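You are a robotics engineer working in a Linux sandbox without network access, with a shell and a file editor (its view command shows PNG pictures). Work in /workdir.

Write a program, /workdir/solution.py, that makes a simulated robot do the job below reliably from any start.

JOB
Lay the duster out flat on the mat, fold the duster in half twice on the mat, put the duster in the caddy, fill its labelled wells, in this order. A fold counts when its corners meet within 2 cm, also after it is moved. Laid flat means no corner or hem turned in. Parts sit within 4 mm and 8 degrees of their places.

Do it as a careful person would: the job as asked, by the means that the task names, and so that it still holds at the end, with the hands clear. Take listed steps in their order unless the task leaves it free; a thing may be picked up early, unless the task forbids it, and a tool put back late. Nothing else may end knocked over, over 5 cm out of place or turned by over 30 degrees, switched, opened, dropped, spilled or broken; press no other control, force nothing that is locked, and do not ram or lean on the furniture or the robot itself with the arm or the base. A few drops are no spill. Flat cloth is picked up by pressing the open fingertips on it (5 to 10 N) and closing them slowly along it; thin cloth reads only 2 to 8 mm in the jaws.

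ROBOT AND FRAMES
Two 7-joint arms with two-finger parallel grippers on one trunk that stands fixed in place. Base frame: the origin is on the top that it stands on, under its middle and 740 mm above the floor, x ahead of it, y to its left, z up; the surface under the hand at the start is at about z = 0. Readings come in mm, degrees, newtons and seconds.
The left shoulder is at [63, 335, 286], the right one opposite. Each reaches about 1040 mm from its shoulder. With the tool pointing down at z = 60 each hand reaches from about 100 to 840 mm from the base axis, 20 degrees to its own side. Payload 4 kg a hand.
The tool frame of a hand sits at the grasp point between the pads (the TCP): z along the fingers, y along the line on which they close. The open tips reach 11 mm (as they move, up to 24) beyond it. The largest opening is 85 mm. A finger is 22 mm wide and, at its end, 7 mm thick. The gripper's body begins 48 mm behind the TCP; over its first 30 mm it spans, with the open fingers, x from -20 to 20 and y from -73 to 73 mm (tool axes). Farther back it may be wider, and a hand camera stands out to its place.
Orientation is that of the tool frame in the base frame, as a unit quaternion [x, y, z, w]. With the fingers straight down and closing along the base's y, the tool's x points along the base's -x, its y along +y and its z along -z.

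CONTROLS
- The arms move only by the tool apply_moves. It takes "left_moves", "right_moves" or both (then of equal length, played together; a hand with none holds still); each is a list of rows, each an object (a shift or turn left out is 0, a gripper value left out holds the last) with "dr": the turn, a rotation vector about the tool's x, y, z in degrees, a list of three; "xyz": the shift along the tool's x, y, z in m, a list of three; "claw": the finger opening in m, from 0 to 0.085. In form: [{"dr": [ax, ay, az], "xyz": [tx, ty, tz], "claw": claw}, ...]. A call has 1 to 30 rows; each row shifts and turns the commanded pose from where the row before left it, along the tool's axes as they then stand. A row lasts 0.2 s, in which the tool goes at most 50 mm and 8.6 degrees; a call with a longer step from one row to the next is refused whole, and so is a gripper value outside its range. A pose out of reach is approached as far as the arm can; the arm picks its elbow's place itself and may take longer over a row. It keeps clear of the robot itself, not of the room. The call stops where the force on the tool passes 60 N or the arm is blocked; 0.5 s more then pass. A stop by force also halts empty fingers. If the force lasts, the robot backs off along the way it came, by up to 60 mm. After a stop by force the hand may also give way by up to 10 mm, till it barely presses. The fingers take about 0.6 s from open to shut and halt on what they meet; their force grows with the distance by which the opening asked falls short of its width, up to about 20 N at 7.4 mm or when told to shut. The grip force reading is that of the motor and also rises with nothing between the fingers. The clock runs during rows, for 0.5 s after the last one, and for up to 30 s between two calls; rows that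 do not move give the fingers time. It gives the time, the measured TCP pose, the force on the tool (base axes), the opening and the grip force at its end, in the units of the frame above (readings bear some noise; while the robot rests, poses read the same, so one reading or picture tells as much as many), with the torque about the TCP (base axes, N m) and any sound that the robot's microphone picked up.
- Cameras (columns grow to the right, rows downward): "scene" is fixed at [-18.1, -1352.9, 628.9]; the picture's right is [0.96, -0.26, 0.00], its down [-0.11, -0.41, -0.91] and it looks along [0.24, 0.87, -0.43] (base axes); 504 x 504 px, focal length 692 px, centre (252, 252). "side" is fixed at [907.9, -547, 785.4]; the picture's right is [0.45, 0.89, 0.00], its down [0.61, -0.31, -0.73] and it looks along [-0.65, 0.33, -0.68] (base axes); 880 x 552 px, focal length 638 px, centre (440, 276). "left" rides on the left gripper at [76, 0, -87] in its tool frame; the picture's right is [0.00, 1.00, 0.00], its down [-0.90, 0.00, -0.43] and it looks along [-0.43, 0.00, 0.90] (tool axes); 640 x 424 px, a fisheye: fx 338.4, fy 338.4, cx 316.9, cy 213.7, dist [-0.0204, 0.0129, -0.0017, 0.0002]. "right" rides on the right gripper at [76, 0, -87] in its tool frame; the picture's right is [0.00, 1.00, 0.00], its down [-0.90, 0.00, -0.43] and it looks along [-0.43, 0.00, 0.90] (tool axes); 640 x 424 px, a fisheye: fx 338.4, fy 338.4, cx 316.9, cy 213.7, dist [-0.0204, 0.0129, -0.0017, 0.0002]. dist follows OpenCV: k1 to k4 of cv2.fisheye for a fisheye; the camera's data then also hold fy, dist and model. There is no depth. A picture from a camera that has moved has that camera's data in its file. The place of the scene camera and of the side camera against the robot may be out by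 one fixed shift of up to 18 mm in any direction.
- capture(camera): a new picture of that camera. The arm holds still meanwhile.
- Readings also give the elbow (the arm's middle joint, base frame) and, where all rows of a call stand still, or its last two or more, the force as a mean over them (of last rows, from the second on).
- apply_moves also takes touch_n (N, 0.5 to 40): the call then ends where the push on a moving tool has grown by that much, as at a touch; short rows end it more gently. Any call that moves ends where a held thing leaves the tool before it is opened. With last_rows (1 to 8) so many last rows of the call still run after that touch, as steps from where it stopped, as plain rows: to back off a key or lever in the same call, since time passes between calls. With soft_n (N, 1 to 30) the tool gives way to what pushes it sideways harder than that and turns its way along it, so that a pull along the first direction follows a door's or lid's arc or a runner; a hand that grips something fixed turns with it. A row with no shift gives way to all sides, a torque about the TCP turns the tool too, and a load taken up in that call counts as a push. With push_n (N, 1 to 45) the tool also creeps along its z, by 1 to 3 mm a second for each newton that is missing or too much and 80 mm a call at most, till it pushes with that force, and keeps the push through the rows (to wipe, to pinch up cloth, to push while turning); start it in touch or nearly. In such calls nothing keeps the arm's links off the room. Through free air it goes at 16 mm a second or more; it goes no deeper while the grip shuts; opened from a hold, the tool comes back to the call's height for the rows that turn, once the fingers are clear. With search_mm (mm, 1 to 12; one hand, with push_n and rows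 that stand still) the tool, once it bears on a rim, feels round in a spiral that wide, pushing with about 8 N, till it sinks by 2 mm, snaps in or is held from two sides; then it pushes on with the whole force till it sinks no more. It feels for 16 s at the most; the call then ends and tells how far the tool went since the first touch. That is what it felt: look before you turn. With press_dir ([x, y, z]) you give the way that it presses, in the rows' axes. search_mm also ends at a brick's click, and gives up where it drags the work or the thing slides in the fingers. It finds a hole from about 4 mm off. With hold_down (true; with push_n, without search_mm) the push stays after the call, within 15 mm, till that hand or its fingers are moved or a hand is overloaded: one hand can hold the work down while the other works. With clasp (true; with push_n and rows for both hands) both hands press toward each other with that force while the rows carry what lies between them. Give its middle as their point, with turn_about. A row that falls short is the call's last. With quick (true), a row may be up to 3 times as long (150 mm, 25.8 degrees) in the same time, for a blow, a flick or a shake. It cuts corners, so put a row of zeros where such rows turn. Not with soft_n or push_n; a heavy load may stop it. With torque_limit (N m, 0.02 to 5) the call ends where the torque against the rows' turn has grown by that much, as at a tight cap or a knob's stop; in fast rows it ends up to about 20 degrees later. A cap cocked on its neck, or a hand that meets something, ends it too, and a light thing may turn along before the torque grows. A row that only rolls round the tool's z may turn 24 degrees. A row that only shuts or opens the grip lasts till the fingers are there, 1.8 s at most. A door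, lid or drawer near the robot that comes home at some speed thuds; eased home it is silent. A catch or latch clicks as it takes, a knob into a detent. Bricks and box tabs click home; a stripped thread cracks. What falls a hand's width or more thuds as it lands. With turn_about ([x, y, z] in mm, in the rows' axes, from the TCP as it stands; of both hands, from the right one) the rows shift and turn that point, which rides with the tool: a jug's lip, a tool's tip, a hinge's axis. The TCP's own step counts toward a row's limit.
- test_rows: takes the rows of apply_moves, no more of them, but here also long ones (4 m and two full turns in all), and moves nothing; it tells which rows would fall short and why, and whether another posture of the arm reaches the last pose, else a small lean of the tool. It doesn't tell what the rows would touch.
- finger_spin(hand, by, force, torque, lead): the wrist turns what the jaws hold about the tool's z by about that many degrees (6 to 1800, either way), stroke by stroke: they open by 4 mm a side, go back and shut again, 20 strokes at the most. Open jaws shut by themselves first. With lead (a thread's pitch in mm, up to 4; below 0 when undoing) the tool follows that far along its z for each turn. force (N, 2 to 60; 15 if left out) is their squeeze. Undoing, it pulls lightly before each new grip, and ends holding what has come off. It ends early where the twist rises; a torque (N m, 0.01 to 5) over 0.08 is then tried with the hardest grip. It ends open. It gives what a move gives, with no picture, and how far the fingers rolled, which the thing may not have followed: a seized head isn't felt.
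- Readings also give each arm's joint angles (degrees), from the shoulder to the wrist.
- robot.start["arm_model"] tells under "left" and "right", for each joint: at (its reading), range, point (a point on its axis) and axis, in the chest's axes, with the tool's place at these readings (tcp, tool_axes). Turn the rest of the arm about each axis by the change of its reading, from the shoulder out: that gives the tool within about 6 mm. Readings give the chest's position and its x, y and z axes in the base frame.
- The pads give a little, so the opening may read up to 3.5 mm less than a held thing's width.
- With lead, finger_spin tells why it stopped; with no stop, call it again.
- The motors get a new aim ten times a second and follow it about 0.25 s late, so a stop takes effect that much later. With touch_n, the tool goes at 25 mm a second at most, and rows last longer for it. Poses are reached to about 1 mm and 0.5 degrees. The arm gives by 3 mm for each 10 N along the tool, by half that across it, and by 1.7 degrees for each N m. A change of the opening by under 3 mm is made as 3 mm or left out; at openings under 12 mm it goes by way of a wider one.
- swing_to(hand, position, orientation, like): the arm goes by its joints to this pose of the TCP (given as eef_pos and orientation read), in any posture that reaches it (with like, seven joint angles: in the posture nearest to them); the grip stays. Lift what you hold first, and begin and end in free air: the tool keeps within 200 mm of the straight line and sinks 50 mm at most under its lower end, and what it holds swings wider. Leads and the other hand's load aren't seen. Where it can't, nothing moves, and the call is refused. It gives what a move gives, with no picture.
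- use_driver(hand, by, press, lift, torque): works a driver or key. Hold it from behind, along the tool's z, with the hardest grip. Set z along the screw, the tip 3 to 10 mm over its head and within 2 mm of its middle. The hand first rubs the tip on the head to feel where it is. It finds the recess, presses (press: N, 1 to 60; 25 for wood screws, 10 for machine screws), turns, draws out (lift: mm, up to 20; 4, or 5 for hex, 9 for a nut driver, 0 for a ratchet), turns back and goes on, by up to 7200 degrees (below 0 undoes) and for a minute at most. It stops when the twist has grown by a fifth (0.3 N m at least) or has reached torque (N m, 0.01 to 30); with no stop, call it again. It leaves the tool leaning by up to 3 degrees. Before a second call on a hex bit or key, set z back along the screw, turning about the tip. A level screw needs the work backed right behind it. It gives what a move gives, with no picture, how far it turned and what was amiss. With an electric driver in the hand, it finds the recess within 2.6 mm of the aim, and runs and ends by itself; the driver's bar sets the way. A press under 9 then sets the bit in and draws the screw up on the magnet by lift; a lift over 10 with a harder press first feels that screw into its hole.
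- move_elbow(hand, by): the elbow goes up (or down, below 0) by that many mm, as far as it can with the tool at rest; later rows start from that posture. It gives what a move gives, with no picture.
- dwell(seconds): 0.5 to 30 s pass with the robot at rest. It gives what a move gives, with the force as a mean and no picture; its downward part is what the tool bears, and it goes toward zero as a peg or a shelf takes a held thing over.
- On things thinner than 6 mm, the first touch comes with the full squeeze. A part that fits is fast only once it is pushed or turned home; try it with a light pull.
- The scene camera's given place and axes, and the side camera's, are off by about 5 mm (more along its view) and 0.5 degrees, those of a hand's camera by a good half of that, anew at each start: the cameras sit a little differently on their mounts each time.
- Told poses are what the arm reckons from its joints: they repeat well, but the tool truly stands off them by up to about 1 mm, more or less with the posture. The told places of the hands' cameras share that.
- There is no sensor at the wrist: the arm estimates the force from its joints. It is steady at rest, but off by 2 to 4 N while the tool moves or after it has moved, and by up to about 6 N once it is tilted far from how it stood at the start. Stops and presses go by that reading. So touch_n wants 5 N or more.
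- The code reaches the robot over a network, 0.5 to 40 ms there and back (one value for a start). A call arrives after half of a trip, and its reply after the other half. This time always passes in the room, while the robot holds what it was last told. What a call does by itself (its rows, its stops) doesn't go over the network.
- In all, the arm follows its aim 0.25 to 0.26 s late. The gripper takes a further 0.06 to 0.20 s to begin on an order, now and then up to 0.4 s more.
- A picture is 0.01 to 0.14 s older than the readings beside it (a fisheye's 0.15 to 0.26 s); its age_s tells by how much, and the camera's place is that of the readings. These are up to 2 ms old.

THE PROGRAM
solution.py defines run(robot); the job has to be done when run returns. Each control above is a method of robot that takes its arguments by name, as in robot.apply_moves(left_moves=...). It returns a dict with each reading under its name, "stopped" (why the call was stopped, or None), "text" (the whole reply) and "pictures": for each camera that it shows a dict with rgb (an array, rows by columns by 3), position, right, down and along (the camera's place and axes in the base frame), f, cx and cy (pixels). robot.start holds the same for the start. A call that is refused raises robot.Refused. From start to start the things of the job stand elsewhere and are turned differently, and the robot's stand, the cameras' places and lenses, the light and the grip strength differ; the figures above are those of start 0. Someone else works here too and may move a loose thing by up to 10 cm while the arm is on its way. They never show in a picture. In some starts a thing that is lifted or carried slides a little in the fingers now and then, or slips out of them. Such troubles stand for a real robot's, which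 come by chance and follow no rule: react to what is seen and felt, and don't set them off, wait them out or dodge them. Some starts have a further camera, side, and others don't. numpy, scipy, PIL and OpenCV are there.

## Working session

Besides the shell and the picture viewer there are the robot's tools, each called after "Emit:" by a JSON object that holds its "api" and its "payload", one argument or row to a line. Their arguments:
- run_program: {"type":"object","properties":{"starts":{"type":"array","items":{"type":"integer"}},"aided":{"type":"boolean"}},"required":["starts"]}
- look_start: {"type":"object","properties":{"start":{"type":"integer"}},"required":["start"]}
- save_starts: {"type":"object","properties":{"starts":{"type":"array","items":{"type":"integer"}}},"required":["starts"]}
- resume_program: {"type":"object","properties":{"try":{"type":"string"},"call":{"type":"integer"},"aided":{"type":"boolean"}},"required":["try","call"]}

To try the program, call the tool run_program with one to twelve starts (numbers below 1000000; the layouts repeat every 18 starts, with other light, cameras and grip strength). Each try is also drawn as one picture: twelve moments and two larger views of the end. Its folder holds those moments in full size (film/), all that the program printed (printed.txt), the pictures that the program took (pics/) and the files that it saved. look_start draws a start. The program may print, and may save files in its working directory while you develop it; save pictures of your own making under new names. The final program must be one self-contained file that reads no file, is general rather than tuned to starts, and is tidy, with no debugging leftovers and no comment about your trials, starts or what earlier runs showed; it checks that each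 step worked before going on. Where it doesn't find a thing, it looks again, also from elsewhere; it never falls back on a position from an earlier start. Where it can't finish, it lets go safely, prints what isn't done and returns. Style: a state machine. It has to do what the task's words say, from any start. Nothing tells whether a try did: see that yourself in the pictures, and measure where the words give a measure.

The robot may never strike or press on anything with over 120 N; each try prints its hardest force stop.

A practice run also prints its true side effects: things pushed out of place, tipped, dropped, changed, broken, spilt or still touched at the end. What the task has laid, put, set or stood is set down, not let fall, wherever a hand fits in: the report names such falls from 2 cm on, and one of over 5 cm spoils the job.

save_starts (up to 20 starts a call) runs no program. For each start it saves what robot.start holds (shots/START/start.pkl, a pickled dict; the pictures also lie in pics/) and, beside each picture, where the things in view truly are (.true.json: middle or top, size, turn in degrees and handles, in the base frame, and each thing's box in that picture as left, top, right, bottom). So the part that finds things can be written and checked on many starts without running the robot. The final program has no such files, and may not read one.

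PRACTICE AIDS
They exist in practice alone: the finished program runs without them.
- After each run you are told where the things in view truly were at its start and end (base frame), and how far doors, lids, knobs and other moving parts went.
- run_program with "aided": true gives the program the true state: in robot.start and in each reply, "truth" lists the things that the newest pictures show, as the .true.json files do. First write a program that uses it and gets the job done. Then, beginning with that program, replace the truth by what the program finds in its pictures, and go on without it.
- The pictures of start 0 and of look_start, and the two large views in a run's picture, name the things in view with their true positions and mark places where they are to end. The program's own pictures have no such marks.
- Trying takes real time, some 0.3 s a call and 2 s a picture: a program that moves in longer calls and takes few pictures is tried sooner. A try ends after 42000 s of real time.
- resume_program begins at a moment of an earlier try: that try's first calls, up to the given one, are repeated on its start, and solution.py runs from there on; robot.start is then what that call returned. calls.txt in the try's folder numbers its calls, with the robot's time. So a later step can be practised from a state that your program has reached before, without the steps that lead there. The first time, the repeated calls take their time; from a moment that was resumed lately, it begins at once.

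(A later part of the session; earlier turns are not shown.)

```bash
cd /workdir && wc -l src/*.py && cat src/p6_states.py
```

```text
  109 src/harness.py
  318 src/p1_core.py
  286 src/p2_view.py
  223 src/p3_items.py
  117 src/p4_cloth.py
  342 src/p5_job.py
  424 src/p6_states.py
 1819 total
# ---------------------------------------------------------------- the job

FLAT_MIDDLE = (83.0, 46.0)                     # where the flat duster clears the robot's feet
STROKES = down(5, 16, 85), down(45, 28, 35), down(0), down(0, 5)      # how the hands reach its corners
READY = {"right": ([135, 20, 150], down(45, 15, 85), 0), "left": ([0, 250, 170], down(0), 0)}
LEFT_ASIDE = [-70, 270, 300], down(0), 85
STEPS = "spread", "lay_anew", "smooth", "fold_once", "fold_twice", "put_in", "fill"      # for each stage
TWO_LAYERS = 2.8                               # the least opening of jaws that hold both layers of the strip
TWO_FACES = 2.1                                # the same, where they hold them flat
OVERHANG = 7.0                                 # how far the duster in the tray may seem to reach over its walls
MOST_STEPS = 150
MOST_TROUBLES = 25


class Job(Porter):
    """The state machine.  Each state does one step, checks it and names the next state."""

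    def run(self, state="survey"):
        troubles = collections.Counter()
        for _ in range(MOST_STEPS):
            try:
                state = getattr(self, state)()
            except Trouble as trouble:
                print(f"{state}: {trouble}")
                troubles[state] += 1
                if troubles[state] > (MOST_TROUBLES if state in ("park", "fill") else 4):
                    break
                state = "recover"
            if state == "done":
                break
        self.finish(state == "done")

    def survey(self):
        """Find the caddy, the mat and the items."""
        self.arms.frame = Frame()
        pictures = self.first_look()
        pictures.append(self.find_frame(pictures[-1]))
        self.arms.raise_elbow("left", 20)
        self.find_items([self.view(pictures[2]), self.view(pictures[-1])])
        return "choose"

    def choose(self):
        """Name the step that is due."""
        if self.to_park():
            return "park"
        return "check" if len(self.filled) == len(ITEMS) else STEPS[self.stage]

    def recover(self):
        """Put down what the hands hold, and look where everything is."""
        self.clear_hands()
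        if self.caddy is None:
            return "survey"
        views = [self.view_from(by_camera([420, 150, 360], down(-60, 5)), left=[LEFT_ASIDE]),
                 self.view_from(self.overhead([220, 60], 470))]
        self.check_caddy(views[1])
        self.find_items(views)
        if self.stage != STOWED:
            self.find_stage()
        return "choose"

    def check(self):
        """See that the duster lies in the tray and each item stands in its well."""
        views = [self.view_from(self.overhead(self.caddy.place(ahead, 60), 330)) for ahead in (-80, 40)]
        for name, item in ITEMS.items():
            parts = [dataclasses.replace(item, bands=((paint, max(start, Caddy.TOP), end, *rest),))
                     for paint, start, end, *rest in item.bands if end > Caddy.TOP + 10]
            score = max(find_standing(views, part, self.caddy.well(name), 8, lambda feet: Caddy.FLOOR)[2] for part in parts)
            if score < 0.15 and name in trace_wells(views[0], self.caddy):
                self.filled.remove(name)
                raise Trouble(f"the {name} is not seen in its well")
        return "done"

    def finish(self, done):
        """Take the hands clear, and say what is left undone."""
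        try:
            self.clear_hands()
        except Trouble as trouble:
            print(f"the hands may not be clear: {trouble}")
        steps = {FLAT: "lay the duster flat", HALVED: "fold it once", QUARTERED: "fold it again",
                 STOWED: "put it in the caddy"}
        left = [step for stage, step in steps.items() if self.stage < stage]
        left += [f"put the {name} in its well" for name in Caddy.WELLS if name not in self.filled]
        print("The job is done." if done else "Not done: " + ", ".join(left or ["the last check"]) + ".")

    def clear_hands(self):
        """Set down an item or lay down the duster, open the hands and raise them."""
        arms = self.arms
        gripping = [hand for hand in HANDS if arms.gap(hand) > 0.7 and arms.now[hand + "_grip_force"] > 8]
        if "right" in gripping and arms.gap("right") > 18:
            arms.settle("right")
        elif gripping and self.stage < QUARTERED and max(arms.place(hand)[2] for hand in gripping) > 140:
            lowered = {"left": ([-20, 260, 40], down(0)), "right": ([0, 60, 40], down(0))}
            if "left" not in gripping:
                arms.go(left=LEFT_ASIDE, slack=60)
            elif "right" not in gripping:
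                arms.go(right=([330, -40, 300], down(0)), slack=60)
            arms.go(**{hand: lowered[hand] for hand in gripping}, step=25, slack=60)
        arms.jaws(**{hand: min(85, arms.gap(hand) + 22) for hand in HANDS})
        arms.go(**{hand: (at(arms.place(hand), max(HOVER + 30, arms.place(hand)[2])), None) for hand in HANDS},
                step=30, slack=60)

    # ---- the items

    def to_park(self):
        """The items that have to be stood somewhere else first."""
        return [name for name, (foot, axis) in self.places.items() if name not in self.filled
                and (axis[2] < 0.7 or foot[2] > 8 or in_the_way(foot) and self.stage != STOWED)]

    def park(self):
        """Stand one item that has fallen, or is in the duster's way, on a free place."""
        waiting = sorted(self.to_park(), key=lambda name: -self.places[name][0][1])
        for least, name in itertools.product((12, 1, -4), waiting):
            grasp = self.grasp_pose(name, least)
            if grasp:
                if self.sight(name, grasp):
                    self.stand_down(name, self.take(name, self.grasp_pose(name, least) or grasp))
                return "choose"
        raise Trouble(f"the {waiting[0]} cannot be reached")

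    def fill(self):
        """Stand the next item in its well."""
        name = next(name for name in Caddy.WELLS if name not in self.filled)
        grasp = self.grasp_pose(name, 3, for_well=True)
        for_well = grasp is not None
        grasp = grasp or self.grasp_pose(name, 1) or self.grasp_pose(name, -4)
        if grasp is None:
            raise Trouble(f"the {name} cannot be reached")
        if self.sight(name, grasp):
            hold = self.take(name, self.grasp_pose(name, 1, for_well) or grasp)
            if not for_well:
                self.stand_down(name, hold)
            elif self.insert(name, hold):
                self.filled.append(name)
        return "choose"

    # ---- looking at the duster

    def holding(self, *hands):
        for hand in hands:
            if self.arms.gap(hand) < 0.7:
                raise Trouble(f"the {hand} hand has no cloth")

    def see_cloth(self, middle, height, reach=300):
        """Take the left hand aside and look down on the duster."""
        view = self.view_from(self.overhead(middle, height), left=[LEFT_ASIDE])
        for hand in HANDS:
            self.arms.raise_elbow(hand, 20)
        self.shape = find_cloth(view, at(middle, 0), reach, MAT_TOP + 3)
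        if self.shape is None:
            raise Trouble("the duster was not found")

    def overhang(self):
        """How far the duster, as last seen, reaches over the tray's walls."""
        return np.abs(self.caddy.local(self.shape.outline)[:, :2]).max() - Caddy.TRAY

    def find_stage(self):
        """Look for the duster on the whole bench and tell from its shape how far it has got."""
        self.see_cloth([280, 30], 500, 480)
        if self.stage == HEAPED and self.overhang() < 60:
            return
        self.see_cloth(np.clip(self.shape.middle[:2], [90, -60], [520, 135]), 480 if self.stage < HALVED else 360, 380)
        if self.stage >= HALVED and self.shape.measures(*QUARTER):
            self.stage = STOWED if self.overhang() < OVERHANG else QUARTERED
        elif self.stage >= FLAT and self.shape.measures(*HALF):
            self.stage = HALVED
        else:
            self.stage = OPEN if self.shape.lies_open() else RUMPLED

    def tray_corners(self):
        """Look into the tray; give the duster's two corners on the mat's side in the tray's frame."""
        for _ in range(2):
            view = self.view_from(by_camera(self.caddy.place(-20, 30, 300), down(self.caddy.heading + 15, -12)))
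            if self.check_caddy(view):
                break
        caddy = self.caddy
        tips = [cloth_tip(view, caddy.place(-85, side * 85), 62, 8, caddy.heading + side * 135) for side in (1, -1)]
        if any(tip is None for tip in tips):
            raise Trouble("the duster's corners were not found")
        return [caddy.local(tip) for tip in tips]

    # ---- laying it flat

    def spread(self):
        """Lift the duster out of the tray by two neighbouring corners and lay it out."""
        arms = self.arms
        left, right = self.tray_corners()
        arms.raise_elbow("right", 20)
        caddy = self.caddy
        place = caddy.place(max(right[0] + 18, -92), max(right[1] + 22, -85), 8)
        rot = down(caddy.heading + 20, 10, caddy.heading)
        arms.move(right=[(*by_tips(place + UP * 60, rot, 24), 24), by_tips(place, rot, 24)])
        arms.pinch(["right"], 24, 7)
        self.holding("right")
        reach = CLOTH - 24 - (caddy.local(place)[1] - right[1])
        for lean in range(14, 36, 4):
            rot = down(caddy.heading, -lean)
            off_wall = 2 + 11 / math.cos(math.radians(lean)) + 22 * math.tan(math.radians(lean))
            place = caddy.place(max(left[0] + 12, off_wall - Caddy.TRAY), min(left[1] - 22, 80), 8)
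            if arms.reaches("left", (at(place, 100), rot)):
                break
        reach -= left[1] - caddy.local(place)[1] + 4
        arms.move(left=[(place + [-110, 50, 200], rot, 38), by_tips(place + UP * 60, rot, 38), by_tips(place, rot, 38)])
        arms.pinch(["left"], 38, 7)
        self.holding(*HANDS)
        arms.shift(left=UP * 75, right=UP * 75, step=25, rest=2)
        self.holding(*HANDS)
        level = (arms.place("left") + arms.place("right"))[1] / 2
        arms.move(step=30, rest=5, **both([
            side_by_side([370, 0.7 * level + 15, 206], -90, 220, down(0, -22), down(20, 10, 0)),
            side_by_side([345, 0.3 * level + 50, 336], -90, reach - 25, down(0, -26), down(22)),
            side_by_side([330, 75, 396], -90, reach - 4, *HANGING)]))
        return self.lay_out(reach)

    def lay_anew(self):
        """Take a duster that lies badly by the ends of one hem and lay it out again."""
        arms = self.arms
        ends = self.shape.neighbours()
        if ends is None:
            raise Trouble("no corners of the duster were found")
        poses = {hand: by_tips(at(end, 6), down(0), 30) for hand, end in zip(("right", "left"), ends)}
        free = [hand for hand, pose in poses.items() if arms.reaches(hand, pose) and self.room_at(pose, None, 30) > -26
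                and self.caddy.distance(pose[0]) > 35]
        if not free:
            raise Trouble("the duster's corners cannot be reached")
        arms.move(**{hand: [(at(poses[hand][0], 190), down(0), 30 * (len(free) - 1)), poses[hand]] for hand in free})
        if len(free) == 1:
            hand, = free
            way = at({"left": [-40, 325], "right": [60, 100]}[hand] - poses[hand][0][:2], 0)
            arms.drag(**{hand: unit(way) * min(130, np.linalg.norm(way))})
            arms.shift(**{hand: UP * 130})
            self.see_cloth([110, 100], 500, 380)
            return "lay_anew"
        arms.pinch(HANDS, 30)
        arms.shift(left=UP * 60, right=UP * 60, step=25, rest=2)
        self.holding(*HANDS)
        width = min(max(span(*ends) - 8, 200), CLOTH - 54)
        arms.move(step=30, **both([side_by_side([120, 110, 190], -90, width, down(-15, 10, 180), down(20, 10, 100)),
                                   side_by_side([330, 75, 396], -90, width, *HANGING)]))
        arms.move(touch_n=8, rest=4, **both([side_by_side([330, 75, 396], -90, CLOTH - 52, *HANGING)]))
        return self.lay_out(span(*map(arms.tips, HANDS)))

    def lay_out(self, reach):
        """Lower the hanging duster onto its hem and draw it down over the mat."""
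        arms = self.arms
        self.holding(*HANDS)
        arms.move(step=25, **both([
            side_by_side([330, 75, 346], -90, reach - 4, down(-10, 26, 175), down(25, 5, 90)),
            side_by_side([305, 74, 328], -90, reach - 2, down(-10, 24, 175), down(26, 8, 95)),
            side_by_side([250, 72, 304], -90, reach, down(-10, 22, 175), down(28, 12, 100)),
            side_by_side([95, 65, 146], -90, reach + 3, down(-15, 10, 180), down(35, 25, 100))]))
        arms.move(step=20, **both([side_by_side([-62, 50, 12], -90, reach, down(-20, 5, 90), down(30, 15, 85))]))
        arms.jaws(left=35, right=35)
        arms.shift(left=[10, 10, 120], right=[10, -5, 120])
        self.see_cloth([90, 45], 480)
        if not self.shape.lies_open():
            raise Trouble("the duster does not lie open")
        self.stage = OPEN
        return "choose"

    def smooth(self):
        """Draw opposite corners to their places with the fingertips, till the duster lies flat and square."""
        sides, patience = [], 3
        for _ in range(14):
            shape = self.shape
            shifts = at(FLAT_MIDDLE, shape.corners[0, 2]) + OUTWARD * (CLOTH / 2 - 2) - shape.corners
            misses = np.linalg.norm(shifts, axis=1)
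            if shape.measures(CLOTH - 4, CLOTH - 4, 6) and misses.max() < 13:
                self.stage = FLAT
                return "choose"
            if not shape.measures(CLOTH, CLOTH, 120):
                break
            sides.append(shape.sides)
            longest = np.max(sides[-3:], axis=0)
            if len(sides) >= patience and longest.min() < CLOTH - 20:
                blunt = max((longest.argmin(), (longest.argmin() + 1) % 4), key=lambda end: shape.bluntness[end])
                self.stroke({blunt: ([55, 55, 0], -OUTWARD[blunt] * 70)})
                sides, patience = [], 5
            else:
                pair = (0, 2) if misses[::2].max() > misses[1::2].max() else (1, 3)
                self.stroke({i: ([24, 15, 0], shifts[i] * min(1, 60 / misses[i])) for i in pair})
            self.see_cloth([90, 45], 480)
        print("smooth: the duster does not lie flat")
        self.stage = RUMPLED
        return "choose"

    def stroke(self, strokes):
        """Draw the duster along by some corners, each given with how far inside it to press, and the shift.

        Drawn outward, a corner pulls the cloth flat; drawn inward, it rolls out what is turned under.
        """
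        arms, ways, shifts = self.arms, {}, {}
        for i, (inside, shift) in strokes.items():
            hand = "right" if i < 2 else "left"
            pose = by_tips(at(self.shape.corners[i] - OUTWARD[i] * inside, 6), STROKES[i])
            ways[hand], shifts[hand] = [READY[hand], (pose[0] + UP * 70, pose[1]), pose], shift
        arms.move(**ways)
        arms.drag(**shifts)
        arms.move(**{hand: [(arms.place(hand) + UP * 80, None), READY[hand]] for hand in ways})

    # ---- folding it and putting it away

    def fold_once(self):
        """Lift the duster by the ends of its middle line and lay the two halves down together."""
        arms, corners = self.arms, self.shape.corners
        ends = (corners[0] + corners[3]) / 2, (corners[1] + corners[2]) / 2
        heading, distance = heading_of(ends[1] - ends[0]), span(*ends) - 56
        middle, rot = sum(ends) / 2, down(heading)
        places = [middle + along(heading) * side * distance / 2 for side in (-1, 1)]
        arms.go(right=(at(places[1], 170), rot, 36), left=(at(places[0] + [15, 60, 0], 190), rot, 36))
        arms.go(**{hand: by_tips(at(place, 6), rot, 36) for hand, place in zip(HANDS, places)})
        arms.pinch(HANDS, 36)
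        self.holding(*HANDS)

        def line(*places):
            return both(side_by_side(place, 0, distance - 2, down(0), down(0)) for place in np.array(places, float))

        arms.move(step=25, rest=4, **line((102, middle[1], 60), (106, middle[1], 195)))
        self.holding(*HANDS)
        arms.move(step=20, **line((92, 15, 195), (90, 20, 170), (88, 60, 150), (86, 90, 120),
                                  (84, 150, 65), (84, 208, 12)))
        arms.jaws(left=36, right=36)
        arms.shift(left=UP * 90, right=UP * 90)
        self.see_cloth([90, 135], 330)
        if not self.shape.measures(*HALF):
            raise Trouble("the first fold is not even")
        self.stage = HALVED
        return "choose"

    def lift_spine(self):
        """Pinch the strip's near end at its fold with the left hand, and raise it."""
        arms, corners = self.arms, self.shape.corners
        outward = heading_of(corners[2] + corners[1] - corners[3] - corners[0])
        place = self.shape.end_at(corners[2, 1] - 13) - along(outward) * 21
        rot = tip_over(90, 3) * down(88 + outward, 8, outward)
        arms.move(left=[([90, 250, 220], down(60), 54), by_tips(place + UP * 100, rot, 54)],
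                  right=[([300, 50, 180], down(120, 15, -15)), by_camera(at(place + [75, -100, 0], 200), down(150, 28, -15))])
        for _ in range(3):
            arms.move(left=[by_tips(place + UP * height, rot, 54) for height in (40, 9)])
            arms.pinch(["left"], 54, inward=-along(outward))
            if arms.gap("left") > TWO_LAYERS:
                grip = at(arms.tips("left"), 0)
                arms.move(left=[by_tips(grip + [8, 2, 25], across(0, 8)), by_tips(grip + [-5, 5, 92], across(-25, 10))],
                          step=15, rest=2)
                return
            arms.jaws(left=54)
        raise Trouble("the strip's end could not be pinched")

    def take_hems(self):
        """Take the corner that hangs from the left hand by its faces, so that it gets no crease."""
        arms = self.arms
        lookout, rot = arms.pose("right"), down(145, 55, -5)
        for deeper in (0, 4, 8):
            self.holding("left")
            tip = cloth_tip(self.view(), arms.tips("left") + [50, -85, 0], 70, 2, -10)
            if tip is not None:
                place = by_tips(at(tip + [-34 - deeper, 21, 0], 12), rot)[0]
                arms.move(right=[(place - rot.apply(UP) * 55, rot, 34), (place, rot)], step=15)
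                arms.jaws(right=0)
                if arms.gap("right") > TWO_FACES:
                    return
                arms.move(right=[(None, None, 34), (place - rot.apply(UP) * 55, rot), (*lookout, 85)], rest=2)
        arms.go(left=by_tips(at(arms.tips("left") + [15, 0, 0], 14), across(0, 8)), step=15)
        raise Trouble("the strip's hanging corner was not caught")

    def fold_twice(self):
        """Hold the strip's near end by both corners, draw it clear of the trunk and turn it over onto the far end."""
        arms = self.arms
        self.lift_spine()
        self.take_hems()
        corner, heading = np.array([10.0, 60.0, 0.0]), 0.0
        arms.move(**page_poses(corner - along(0) * 35, heading, 0, 1), step=15)
        for first, last in ((0, 4), (4, 6)):
            self.holding(*HANDS)
            arms.move(**page_poses(corner, heading, first, last), step=20, rest=1)
            view = self.view()
            seen = cloth_tip(view, corner, 55, 5, -135)
            corner = corner if seen is None else at(seen, 0)
            seen = None if first else cloth_tip(view, corner + [0, 175, 0], 50, 10, 135)
            heading = heading if seen is None else np.clip(heading_of(seen - corner) - 87.5, -8, 8)
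        arms.move(**page_poses(corner, heading, 6, 7), step=20)
        arms.jaws(right=20)
        place = arms.place("right")
        arms.move(right=[(place + [-40, -6, 16], None), (place + [-45, -30, 70], None)], step=15)
        arms.jaws(left=44)
        arms.shift(left=[-45, 0, -2], step=10)
        arms.go(left=(arms.place("left") + [0, 50, 120], None), right=(arms.place("right") + [70, 0, 50], across(0, 0)))
        self.lead = 45.0
        self.see_cloth([105, 135], 300)
        if not self.shape.measures(*QUARTER):
            raise Trouble("the second fold is not even")
        self.stage = QUARTERED
        return "choose"

    def put_in(self):
        """Take the folded duster by its closed corner, which ties all the layers, and draw it into the tray."""
        arms, shape = self.arms, self.shape
        self.check_caddy(self.view_from(self.overhead(self.caddy.place(-90, 130), 300)))
        caddy = self.caddy
        corner = shape.corners[np.argmax(shape.corners @ along(self.lead))]
        outward = heading_of(corner - shape.middle) - 45
        place = at(corner - along(outward) * 10 - along(outward + 90) * 20, 0 if caddy.distance(corner) > 0 else 4)
        rot = down(outward + 90, 12, outward)
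        arms.move(right=[(*by_tips(place + UP * 90, rot, 52), 52), by_tips(place + UP * 14, rot, 52)])
        arms.pinch(["right"], 52, inward=-along(outward))
        way = [(np.array([205.0, 195, 30]), -10), (np.array([255.0, 145, 40]), -30)]
        way += [(caddy.place(ahead, left, z), caddy.heading + turn) for ahead, left, z, turn in INTO_TRAY]
        onward = along(caddy.heading - 45)
        way = [step for step in way[:-1] if (step[0] - place) @ onward > 20] + way[-1:]
        for part in way[:2], way[2:-3], way[2:][-3:]:
            self.holding("right")
            if part:
                arms.move(right=[by_tips(tips, down(turn + 90, 18, turn)) for tips, turn in part], step=20)
                self.lead = 22 + part[-1][1] * 0.75 if arms.gap("right") > 0.7 else self.lead - 15
        arms.jaws(right=25)
        arms.shift(right=along(caddy.heading - 90) * 15 + UP * 80)
        self.see_cloth(caddy.place(0, 30)[:2], 330, 250)
        if self.overhang() > OVERHANG or not self.shape.measures(*QUARTER):
            raise Trouble("the duster does not lie folded in the tray")
        self.stage = STOWED
        return "choose"


def run(robot):
    Job(robot).run()
```

```bash
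cd /workdir && cat src/p1_core.py && cat src/p4_cloth.py
```

```text
"""Lay the duster flat, fold it twice, put it in the caddy and fill the caddy's wells.

Lengths are in mm and angles in degrees.  Once the mat has been found, places are given in the
mat's frame: the origin is its middle, u runs along an edge toward the caddy, v to the left of
that, z up.  Headings count from u toward v.
"""
import collections
import dataclasses
import functools
import itertools
import math

import cv2
import numpy as np
from scipy import ndimage, optimize
from scipy.spatial.transform import Rotation

UP = np.array([0.0, 0.0, 1.0])
HANDS = ("left", "right")
CAMERA = np.array([76.0, 0.0, -87.0])      # a hand camera in its tool frame
WRIST = 310.0                              # from the TCP back to the wrist
MAT_TOP = 2.0
CLOTH = 360.0                              # the duster's side
WALL = 425.0                               # the hands stay at lower v than this


class Trouble(Exception):
    """A step did not go as it should."""


# ---------------------------------------------------------------- geometry

def along(heading):
    """The level unit vector with this heading."""
    return np.array([math.cos(math.radians(heading)), math.sin(math.radians(heading)), 0.0])


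def heading_of(vector):
    return math.degrees(math.atan2(vector[1], vector[0]))


def wrap(angle, period=360.0):
    return (angle + period / 2) % period - period / 2


def at(point, z):
    """The point moved to height z."""
    return np.array([point[0], point[1], z], float)


def span(a, b):
    """The level distance between two points."""
    return math.hypot(a[0] - b[0], a[1] - b[1])


def tip_over(toward, angle):
    return Rotation.from_rotvec(along(toward + 90) * math.radians(angle))


def down(camera, lean=0.0, toward=None):
    """Fingers down, the camera on the side given by a heading, the wrist leaning to another."""
    upright = Rotation.from_euler("z", camera + 180, degrees=True) * Rotation.from_quat([0, 1, 0, 0])
    return tip_over(camera if toward is None else toward, lean) * upright


def attitude(rot):
    """The camera's heading, and the lean as a rotation vector in axes turned by that heading."""
    fingers = rot.apply(UP)
    lean = tip_over(heading_of(-fingers), math.degrees(math.atan2(span(fingers, UP), -fingers[2])))
    camera = heading_of((lean.inv() * rot).apply([1, 0, 0]))
    return camera, Rotation.from_euler("z", -camera, degrees=True).apply(lean.as_rotvec())


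def by_tips(tips, rot, gap=0.0):
    """The pose that has the lowest edge of the fingertips at a point."""
    beyond = math.sqrt(57.5 ** 2 - (gap / 2 - 5.5) ** 2) - 33
    tcp = np.asarray(tips, float) - rot.apply(UP) * beyond + UP * 11 * abs(rot.apply([1, 0, 0])[2])
    return tcp, rot


def by_camera(place, rot):
    """The pose that has the hand's camera at a point."""
    return np.asarray(place, float) - rot.apply(CAMERA), rot


class Frame:
    """A level frame, given in the base frame."""

    def __init__(self, origin=(0, 0, 0), heading=0.0):
        self.origin = at(origin, 0)
        self.turn = Rotation.from_euler("z", heading, degrees=True)

    def to_base(self, point):
        return self.origin + self.turn.apply(np.asarray(point, float))

    def from_base(self, point):
        return self.turn.inv().apply(np.asarray(point, float) - self.origin)


# ---------------------------------------------------------------- arms

class Chain:
    """The joints of one arm, in the base frame."""

    def __init__(self, model, chest):
        self.zero = np.array(model["at"])
        self.limits = np.array(model["range"])
        self.points = np.array(model["point"]) + chest
        self.axes = np.array(model["axis"]) / np.linalg.norm(model["axis"], axis=1)[:, None]
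        self.tcp = np.array(model["tcp"]) + chest
        self.tool = Rotation.from_matrix(np.array(model["tool_axes"]).T).as_matrix()

    def forward(self, angles):
        rot, shift, points, axes = np.eye(3), np.zeros(3), [], []
        for point, axis, angle in zip(self.points, self.axes, angles - self.zero):
            points.append(rot @ point + shift)
            axes.append(rot @ axis)
            turn = cv2.Rodrigues(axes[-1] * math.radians(angle))[0]
            rot, shift = turn @ rot, turn @ (shift - points[-1]) + points[-1]
        return rot @ self.tcp + shift, rot @ self.tool, np.array(points), np.array(axes)

    def solve(self, place, rot):
        """Joint angles with the elbow up, and by how much they miss the pose."""
        out = heading_of(place - rot.apply(UP) * WRIST - self.points[0])
        sign = np.sign(self.axes[0][2])
        angles = np.array([sign * out, 20, 0, 100, 0, 60, -sign * wrap(out - heading_of(rot.apply([1, 0, 0])))])
        goal = rot.as_matrix()
        for _ in range(60):
            tcp, tool, points, axes = self.forward(angles)
            miss = np.r_[place - tcp, 300 * cv2.Rodrigues(goal @ tool.T)[0].ravel()]
            jacobian = np.vstack([np.cross(axes, tcp - points).T, 300 * axes.T])
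            inverse = jacobian.T @ np.linalg.inv(jacobian @ jacobian.T + 100 * np.eye(6))
            elbow_up = np.array([0, 0, -0.5 * math.radians(angles[2]), 0, 0, 0, 0])
            change = inverse @ miss + elbow_up - inverse @ (jacobian @ elbow_up)
            change *= min(1.0, 0.4 / max(np.abs(change).max(), 1e-9))
            angles = np.clip(angles + np.degrees(change), self.limits[:, 0], self.limits[:, 1])
            if np.abs(change).max() < 1e-3:
                break
        return angles, np.linalg.norm(miss)


class Arms:
    """Both arms, moved by poses in the work frame."""

    def __init__(self, robot):
        self.robot = robot
        self.now = robot.start
        self.frame = Frame()
        chest = np.array(robot.start["chest position"])
        self.chains = {hand: Chain(robot.start["arm_model"][hand], chest) for hand in HANDS}

    def pose(self, hand):
        return (self.frame.from_base(self.now[hand + "_eef_pos"]),
                self.frame.turn.inv() * Rotation.from_quat(self.now[hand + "_orientation"]))

    def place(self, hand):
        return self.pose(hand)[0]

    def tips(self, hand):
        """Where the tips of a shut hand are."""
        place, rot = self.pose(hand)
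        return place + rot.apply(UP) * 24

    def gap(self, hand):
        return self.now[hand + "_finger_gap"]

    def force(self, hand):
        return self.frame.turn.inv().apply(self.now[hand + "_wrist_force"])

    def foot(self, hand):
        return at(self.frame.from_base(self.chains[hand].points[0]), 0)

    def posture(self, hand, pose):
        return self.chains[hand].solve(self.frame.to_base(pose[0]), self.frame.turn * pose[1])

    def call(self, name, **arguments):
        try:
            self.now = getattr(self.robot, name)(**arguments)
        except self.robot.Refused as refusal:
            raise Trouble(f"a move was refused: {refusal}") from refusal
        return self.now["stopped"]

    def between(self, hand, start, end):
        """The way from one pose to another, as a function of 0 to 1, rolling as the wrist allows."""
        (camera0, lean0), (camera1, lean1) = attitude(start[1]), attitude(end[1])
        out0, out1 = (heading_of(p - rot.apply(UP) * WRIST - self.foot(hand)) for p, rot in (start, end))
        roll = wrap(out1 - out0) + wrap(camera1 - out1) - wrap(camera0 - out0)
        if abs(wrap(roll)) < 60:
            roll = wrap(roll)

        def pose(share):
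            camera = camera0 + roll * share
            lean = Rotation.from_euler("z", camera, degrees=True).apply(lean0 + (lean1 - lean0) * share)
            return start[0] + (end[0] - start[0]) * share, Rotation.from_rotvec(lean) * down(camera)
        return pose

    def move(self, step=45.0, rest=0, slack=12.0, **arguments):
        """Take the hands through lists of (place, rotation[, gap]); None keeps what was.

        Returns True where a touch that was asked for ended the move.
        """
        ways = {hand: arguments.pop(hand) for hand in HANDS if hand in arguments}
        ends = {hand: self.pose(hand) for hand in ways}
        rows = {hand: [] for hand in ways}
        for stage in zip(*ways.values()):
            legs, count = {}, 1
            for hand, (place, rot, *gap) in zip(ways, stage):
                start = ends[hand]
                ends[hand] = (start[0] if place is None else np.asarray(place, float),
                              start[1] if rot is None else rot)
                leg = self.between(hand, start, ends[hand])
                rate = max((leg(s)[1].inv() * leg(s + 0.01)[1]).magnitude() for s in (0, 0.5, 0.99)) * 100
                count = max(count, math.ceil(np.linalg.norm(ends[hand][0] - start[0]) / step),
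                            math.ceil(math.degrees(rate) / 8.2))
                legs[hand] = leg, {"claw": gap[0] / 1000} if gap else {}
            for hand, (leg, claw) in legs.items():
                poses = [leg(i / count) for i in range(count + 1)]
                rows[hand] += [{"xyz": (rot0.inv().apply(place1 - place0) / 1000).tolist(),
                                "dr": (rot0.inv() * rot1).as_rotvec(degrees=True).tolist(), **claw}
                               for (place0, rot0), (place1, rot1) in zip(poses, poses[1:])]
        rows = {hand: some + [{}] * rest for hand, some in rows.items()}
        for first in range(0, len(next(iter(rows.values()))), 30):
            part = {hand + "_moves": some[first:first + 30] for hand, some in rows.items()}
            stopped = self.call("apply_moves", **part, **arguments)
            if stopped and "as much as was asked" in stopped:
                return True
            if stopped and "left the tool" in stopped and min(map(self.gap, ways)) > 20:
                return self.go(step=step, rest=rest, slack=slack, **ends, **arguments)
            if stopped:
                raise Trouble(f"a move was stopped: {stopped}")
        for hand, (place, rot) in ends.items():
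            reached, turned = self.pose(hand)
            if np.linalg.norm(reached - place) > slack or (turned.inv() * rot).magnitude() > 0.15:
                raise Trouble("a move fell short of its pose")
        return False

    def go(self, **arguments):
        """Like move, with one pose for a hand."""
        return self.move(**{key: [value] if key in HANDS else value for key, value in arguments.items()})

    def shift(self, **arguments):
        """Like go, with a shift for a hand."""
        return self.go(**{key: (self.place(key) + value, None) if key in HANDS else value
                          for key, value in arguments.items()})

    def jaws(self, **gaps):
        """Set the openings, and wait till the fingers stand."""
        self.go(**{hand: (None, None, gap) for hand, gap in gaps.items()}, rest=1)
        self.await_fingers(gaps)

    def await_fingers(self, gaps):
        for _ in range(3):
            before = {hand: self.gap(hand) for hand in gaps}
            if all(abs(before[hand] - gap) < 4 for hand, gap in gaps.items()):
                break
            self.call("dwell", seconds=0.5)
            if all(abs(before[hand] - self.gap(hand)) < 0.5 for hand in gaps):
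                break

    def pinch(self, hands, opening, push=6.0, inward=None):
        """Press the open fingertips on cloth and shut them slowly.

        With inward, the hand follows so that only the outer finger slides, in that direction.
        """
        gaps = [opening, *np.arange(opening - 5.5, 11.9, -5.5), 0.0]
        arguments = {}
        for hand in hands:
            to_tool = self.pose(hand)[1].inv()
            follow = np.zeros(3) if inward is None else to_tool.apply(inward) / 2000
            closing = [{"claw": gap / 1000, "xyz": (follow * (wider - gap)).tolist()}
                       for wider, gap in zip(gaps, gaps[1:])]
            arguments[hand + "_moves"] = [{}] * 3 + closing + [{}] * 3
            if len(hands) == 1:
                arguments["press_dir"] = to_tool.apply(-UP).tolist()
        stopped = self.call("apply_moves", push_n=push, **arguments)
        if stopped:
            raise Trouble(f"a pinch was stopped: {stopped}")

    def drag(self, **shifts):
        """Press the fingertips on cloth and draw it along by a shift for each hand."""
        count = int(max(map(np.linalg.norm, shifts.values())) / 6) + 1
        steps = {hand: self.pose(hand)[1].inv().apply(shift) / count / 1000 for hand, shift in shifts.items()}
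        rows = {hand + "_moves": [{}] * 3 + [{"xyz": step.tolist()}] * count + [{}] for hand, step in steps.items()}
        stopped = self.call("apply_moves", push_n=5, **rows)
        if stopped:
            raise Trouble(f"a stroke was stopped: {stopped}")

    def settle(self, hand):
        """Sink gently till what the hand holds bears on something."""
        downward = self.pose(hand)[1].inv().apply(-UP).tolist()
        for _ in range(3):
            before = self.place(hand)[2]
            self.call("apply_moves", **{hand + "_moves": [{}]}, push_n=6, press_dir=downward)
            if before - self.place(hand)[2] < 50:
                break

    def swing(self, hand, pose):
        """Go to a pose by the joints, into the posture with the elbow up."""
        stopped = self.call("swing_to", hand=hand, position=self.frame.to_base(pose[0]).tolist(),
                            orientation=(self.frame.turn * pose[1]).as_quat().tolist(),
                            like=self.posture(hand, pose)[0].tolist())
        if stopped:
            raise Trouble(f"a swing was stopped: {stopped}")

    def raise_elbow(self, hand, allowed=45):
        """Bring an elbow that has sunk to one side back up, in free air."""
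        if abs(self.now[hand + "_joint angles"][2]) > allowed:
            self.swing(hand, self.pose(hand))

    def reaches(self, hand, pose):
        """Whether the arm has this pose well within its range."""
        chain = self.chains[hand]
        wrist = self.frame.to_base(pose[0] - pose[1].apply(UP) * WRIST)
        if not 262 < np.linalg.norm(wrist - chain.points[1]) < 722:
            return False
        angles, miss = self.posture(hand, pose)
        room = np.minimum(angles - chain.limits[:, 0], chain.limits[:, 1] - angles)
        return miss < 3 and bool(np.all(room > [5, 5, 5, 2, 5, 8, 18]))
# ---------------------------------------------------------------- the duster

OUTWARD = np.array([[-1.0, -1, 0], [1, -1, 0], [1, 1, 0], [-1, 1, 0]])      # toward each corner
HALF = CLOTH, CLOTH / 2 - 6, 18                   # the folded duster's length and width, and their tolerance
QUARTER = CLOTH / 2 - 2, CLOTH / 2 - 2, 19


class Shape:
    """The duster's outline from above, with its corners at (-u, -v), (+u, -v), (+u, +v) and (-u, +v)."""

    def __init__(self, area, outline):
        self.area, self.outline = area, outline
        turn = wrap(cv2.minAreaRect(outline[:, :2].astype(np.float32))[2], 90)
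        diagonals = Rotation.from_euler("z", turn, degrees=True).apply(unit(OUTWARD))
        corners, bluntness = [], []
        for diagonal in diagonals:
            depth = (outline @ diagonal).max() - outline @ diagonal
            corners.append(outline[depth < 1.5].mean(0) + diagonal * 2)
            bluntness.append(np.ptp(outline[depth < 6] @ np.cross(UP, diagonal)))
        self.corners, self.bluntness = np.array(corners), np.array(bluntness)
        self.middle = self.corners.mean(0)
        self.sides = np.linalg.norm(np.roll(self.corners, -1, 0) - self.corners, axis=1)

    def measures(self, length, width, tolerance):
        """Whether it is a whole rectangle of this size along u and v."""
        return (np.abs(self.sides - [length, width] * 2).max() < tolerance
                and self.area > 0.9 * (length - tolerance / 2) * (width - tolerance / 2))

    def lies_open(self):
        """Whether it lies on the mat in one layer, but for its corners."""
        return self.measures(CLOTH, CLOTH, 70) and span(self.middle, (90, 60)) < 110

    def end_at(self, level):
        """The point of the outline that lies farthest toward +u, within a finger's width of a value of v."""
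        return np.array([self.outline[np.abs(self.outline[:, 1] - level) < 11, 0].max(), level, 0.0])

    def neighbours(self):
        """Places just inside the two points that look most like the ends of one hem; the right one first."""
        steps = np.linalg.norm(np.roll(self.outline, -1, 0) - self.outline, axis=1)
        marks = np.arange(0, steps.sum(), 3.0)
        points = self.outline[np.searchsorted(np.cumsum(steps), marks)]
        back, ahead = (unit(np.roll(points, shift, 0) - points) for shift in (11, -11))
        angles = np.degrees(np.arccos(np.clip((back * ahead).sum(1), -1, 1)))
        places = points + unit(back + ahead) * 33
        contour = self.outline[:, :2].astype(np.float32)
        tips = [i for i in np.flatnonzero(angles == ndimage.minimum_filter1d(angles, 21, mode="wrap"))
                if angles[i] < 150 and cv2.pointPolygonTest(contour, places[i, :2].tolist(), True) > 8]

        def cost(pair):
            one, other = pair
            hem = abs(wrap(marks[one] - marks[other], steps.sum()))
            return (np.abs(angles[list(pair)] - 88).sum() + 0.3 * abs(hem - CLOTH)
                    + 0.1 * abs(span(points[one], points[other]) - CLOTH) + 0.04 * (points[one] + points[other])[0])

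        pairs = [pair for pair in itertools.combinations(tips, 2) if 150 < span(*places[list(pair)]) < CLOTH - 25]
        return sorted(places[list(min(pairs, key=cost))], key=lambda place: place @ along(115)) if pairs else None


def cloth_mask(plan):
    mask = tidy(is_cloth(plan.rgb), 3)
    return cv2.morphologyEx(mask.astype(np.uint8), cv2.MORPH_CLOSE, np.ones((5, 5), np.uint8)) > 0


def find_cloth(view, middle, reach, z):
    """The shape of the duster, lying at about height z, or None."""
    plan = Plan(view, middle, reach, z)
    patches = plan.outlines(cloth_mask(plan))
    return Shape(*patches[0]) if patches and patches[0][0] > 6000 else None


def cloth_tip(view, middle, reach, z, heading):
    """The point of the duster near a place that lies farthest toward a heading, or None."""
    plan = Plan(view, middle, reach, z, 0.7)
    patches = [points for area, points in plan.outlines(cloth_mask(plan)) if area > 200]
    if not patches:
        return None
    points = np.vstack(patches)
    tip = points[np.argmax(points @ along(heading))]
    return tip if np.abs(tip - middle)[:2].max() < reach - 3 else None


def across(lean_u, lean_v):
    """Jaws closing along u and the camera toward +v, then leant toward +u and +v."""
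    return tip_over(90, lean_v) * down(90, lean_u, 0)


HANGING = down(-10, 28, 175), down(25, 5, 90)      # the left and the right hand, holding the duster up

# The folded duster's way into the tray: its closed corner's place in the tray's frame, and the turn.
INTO_TRAY = (-130, 175, 55, -65), (-66, 118, 65, -85), (-12, 54, 65, -95), (40, -10, 55, -95), (76, -54, 22, -95)

# The second fold turns the strip's end over like a page.  Each entry gives the fingertips' distance along
# the strip from the fold, their height, and how the hand leans toward +u and +v.
PAGE = {
    "left": [(140, 42, 0, 8), (110, 72, -8, 10), (66, 104, -8, 14), (6, 120, -5, 14),
             (-62, 98, -6, 10), (-120, 55, -6, 8), (-156, 17, -6, 6)],
    "right": [(142, 42, 50, 0), (110, 70, 42, 0), (60, 105, 18, -5), (0, 120, -15, -5),
              (-65, 98, -38, -3), (-117, 55, -45, 0), (-151, 15, -45, 0)],
}
FROM_HEMS = {"left": 163.0, "right": 31.0}


def page_poses(corner, heading, first, last):
    """Both hands' poses on a part of the way over, given the hems' corner that lies still and the strip's heading."""
    return {hand: [by_tips(at(corner + along(heading) * (CLOTH / 2 + ahead) + along(heading + 90) * FROM_HEMS[hand], z),
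                           across(*leans)) for ahead, z, *leans in PAGE[hand][first:last]] for hand in HANDS}


def side_by_side(middle, heading, distance, left, right):
    """Poses for the two hands' fingertips on a level line, the right one toward the heading."""
    half = along(heading) * distance / 2
    return by_tips(middle - half, left), by_tips(middle + half, right)


def both(pairs):
    """Pairs of poses as the arguments of a move."""
    return dict(zip(HANDS, map(list, zip(*pairs))))
```

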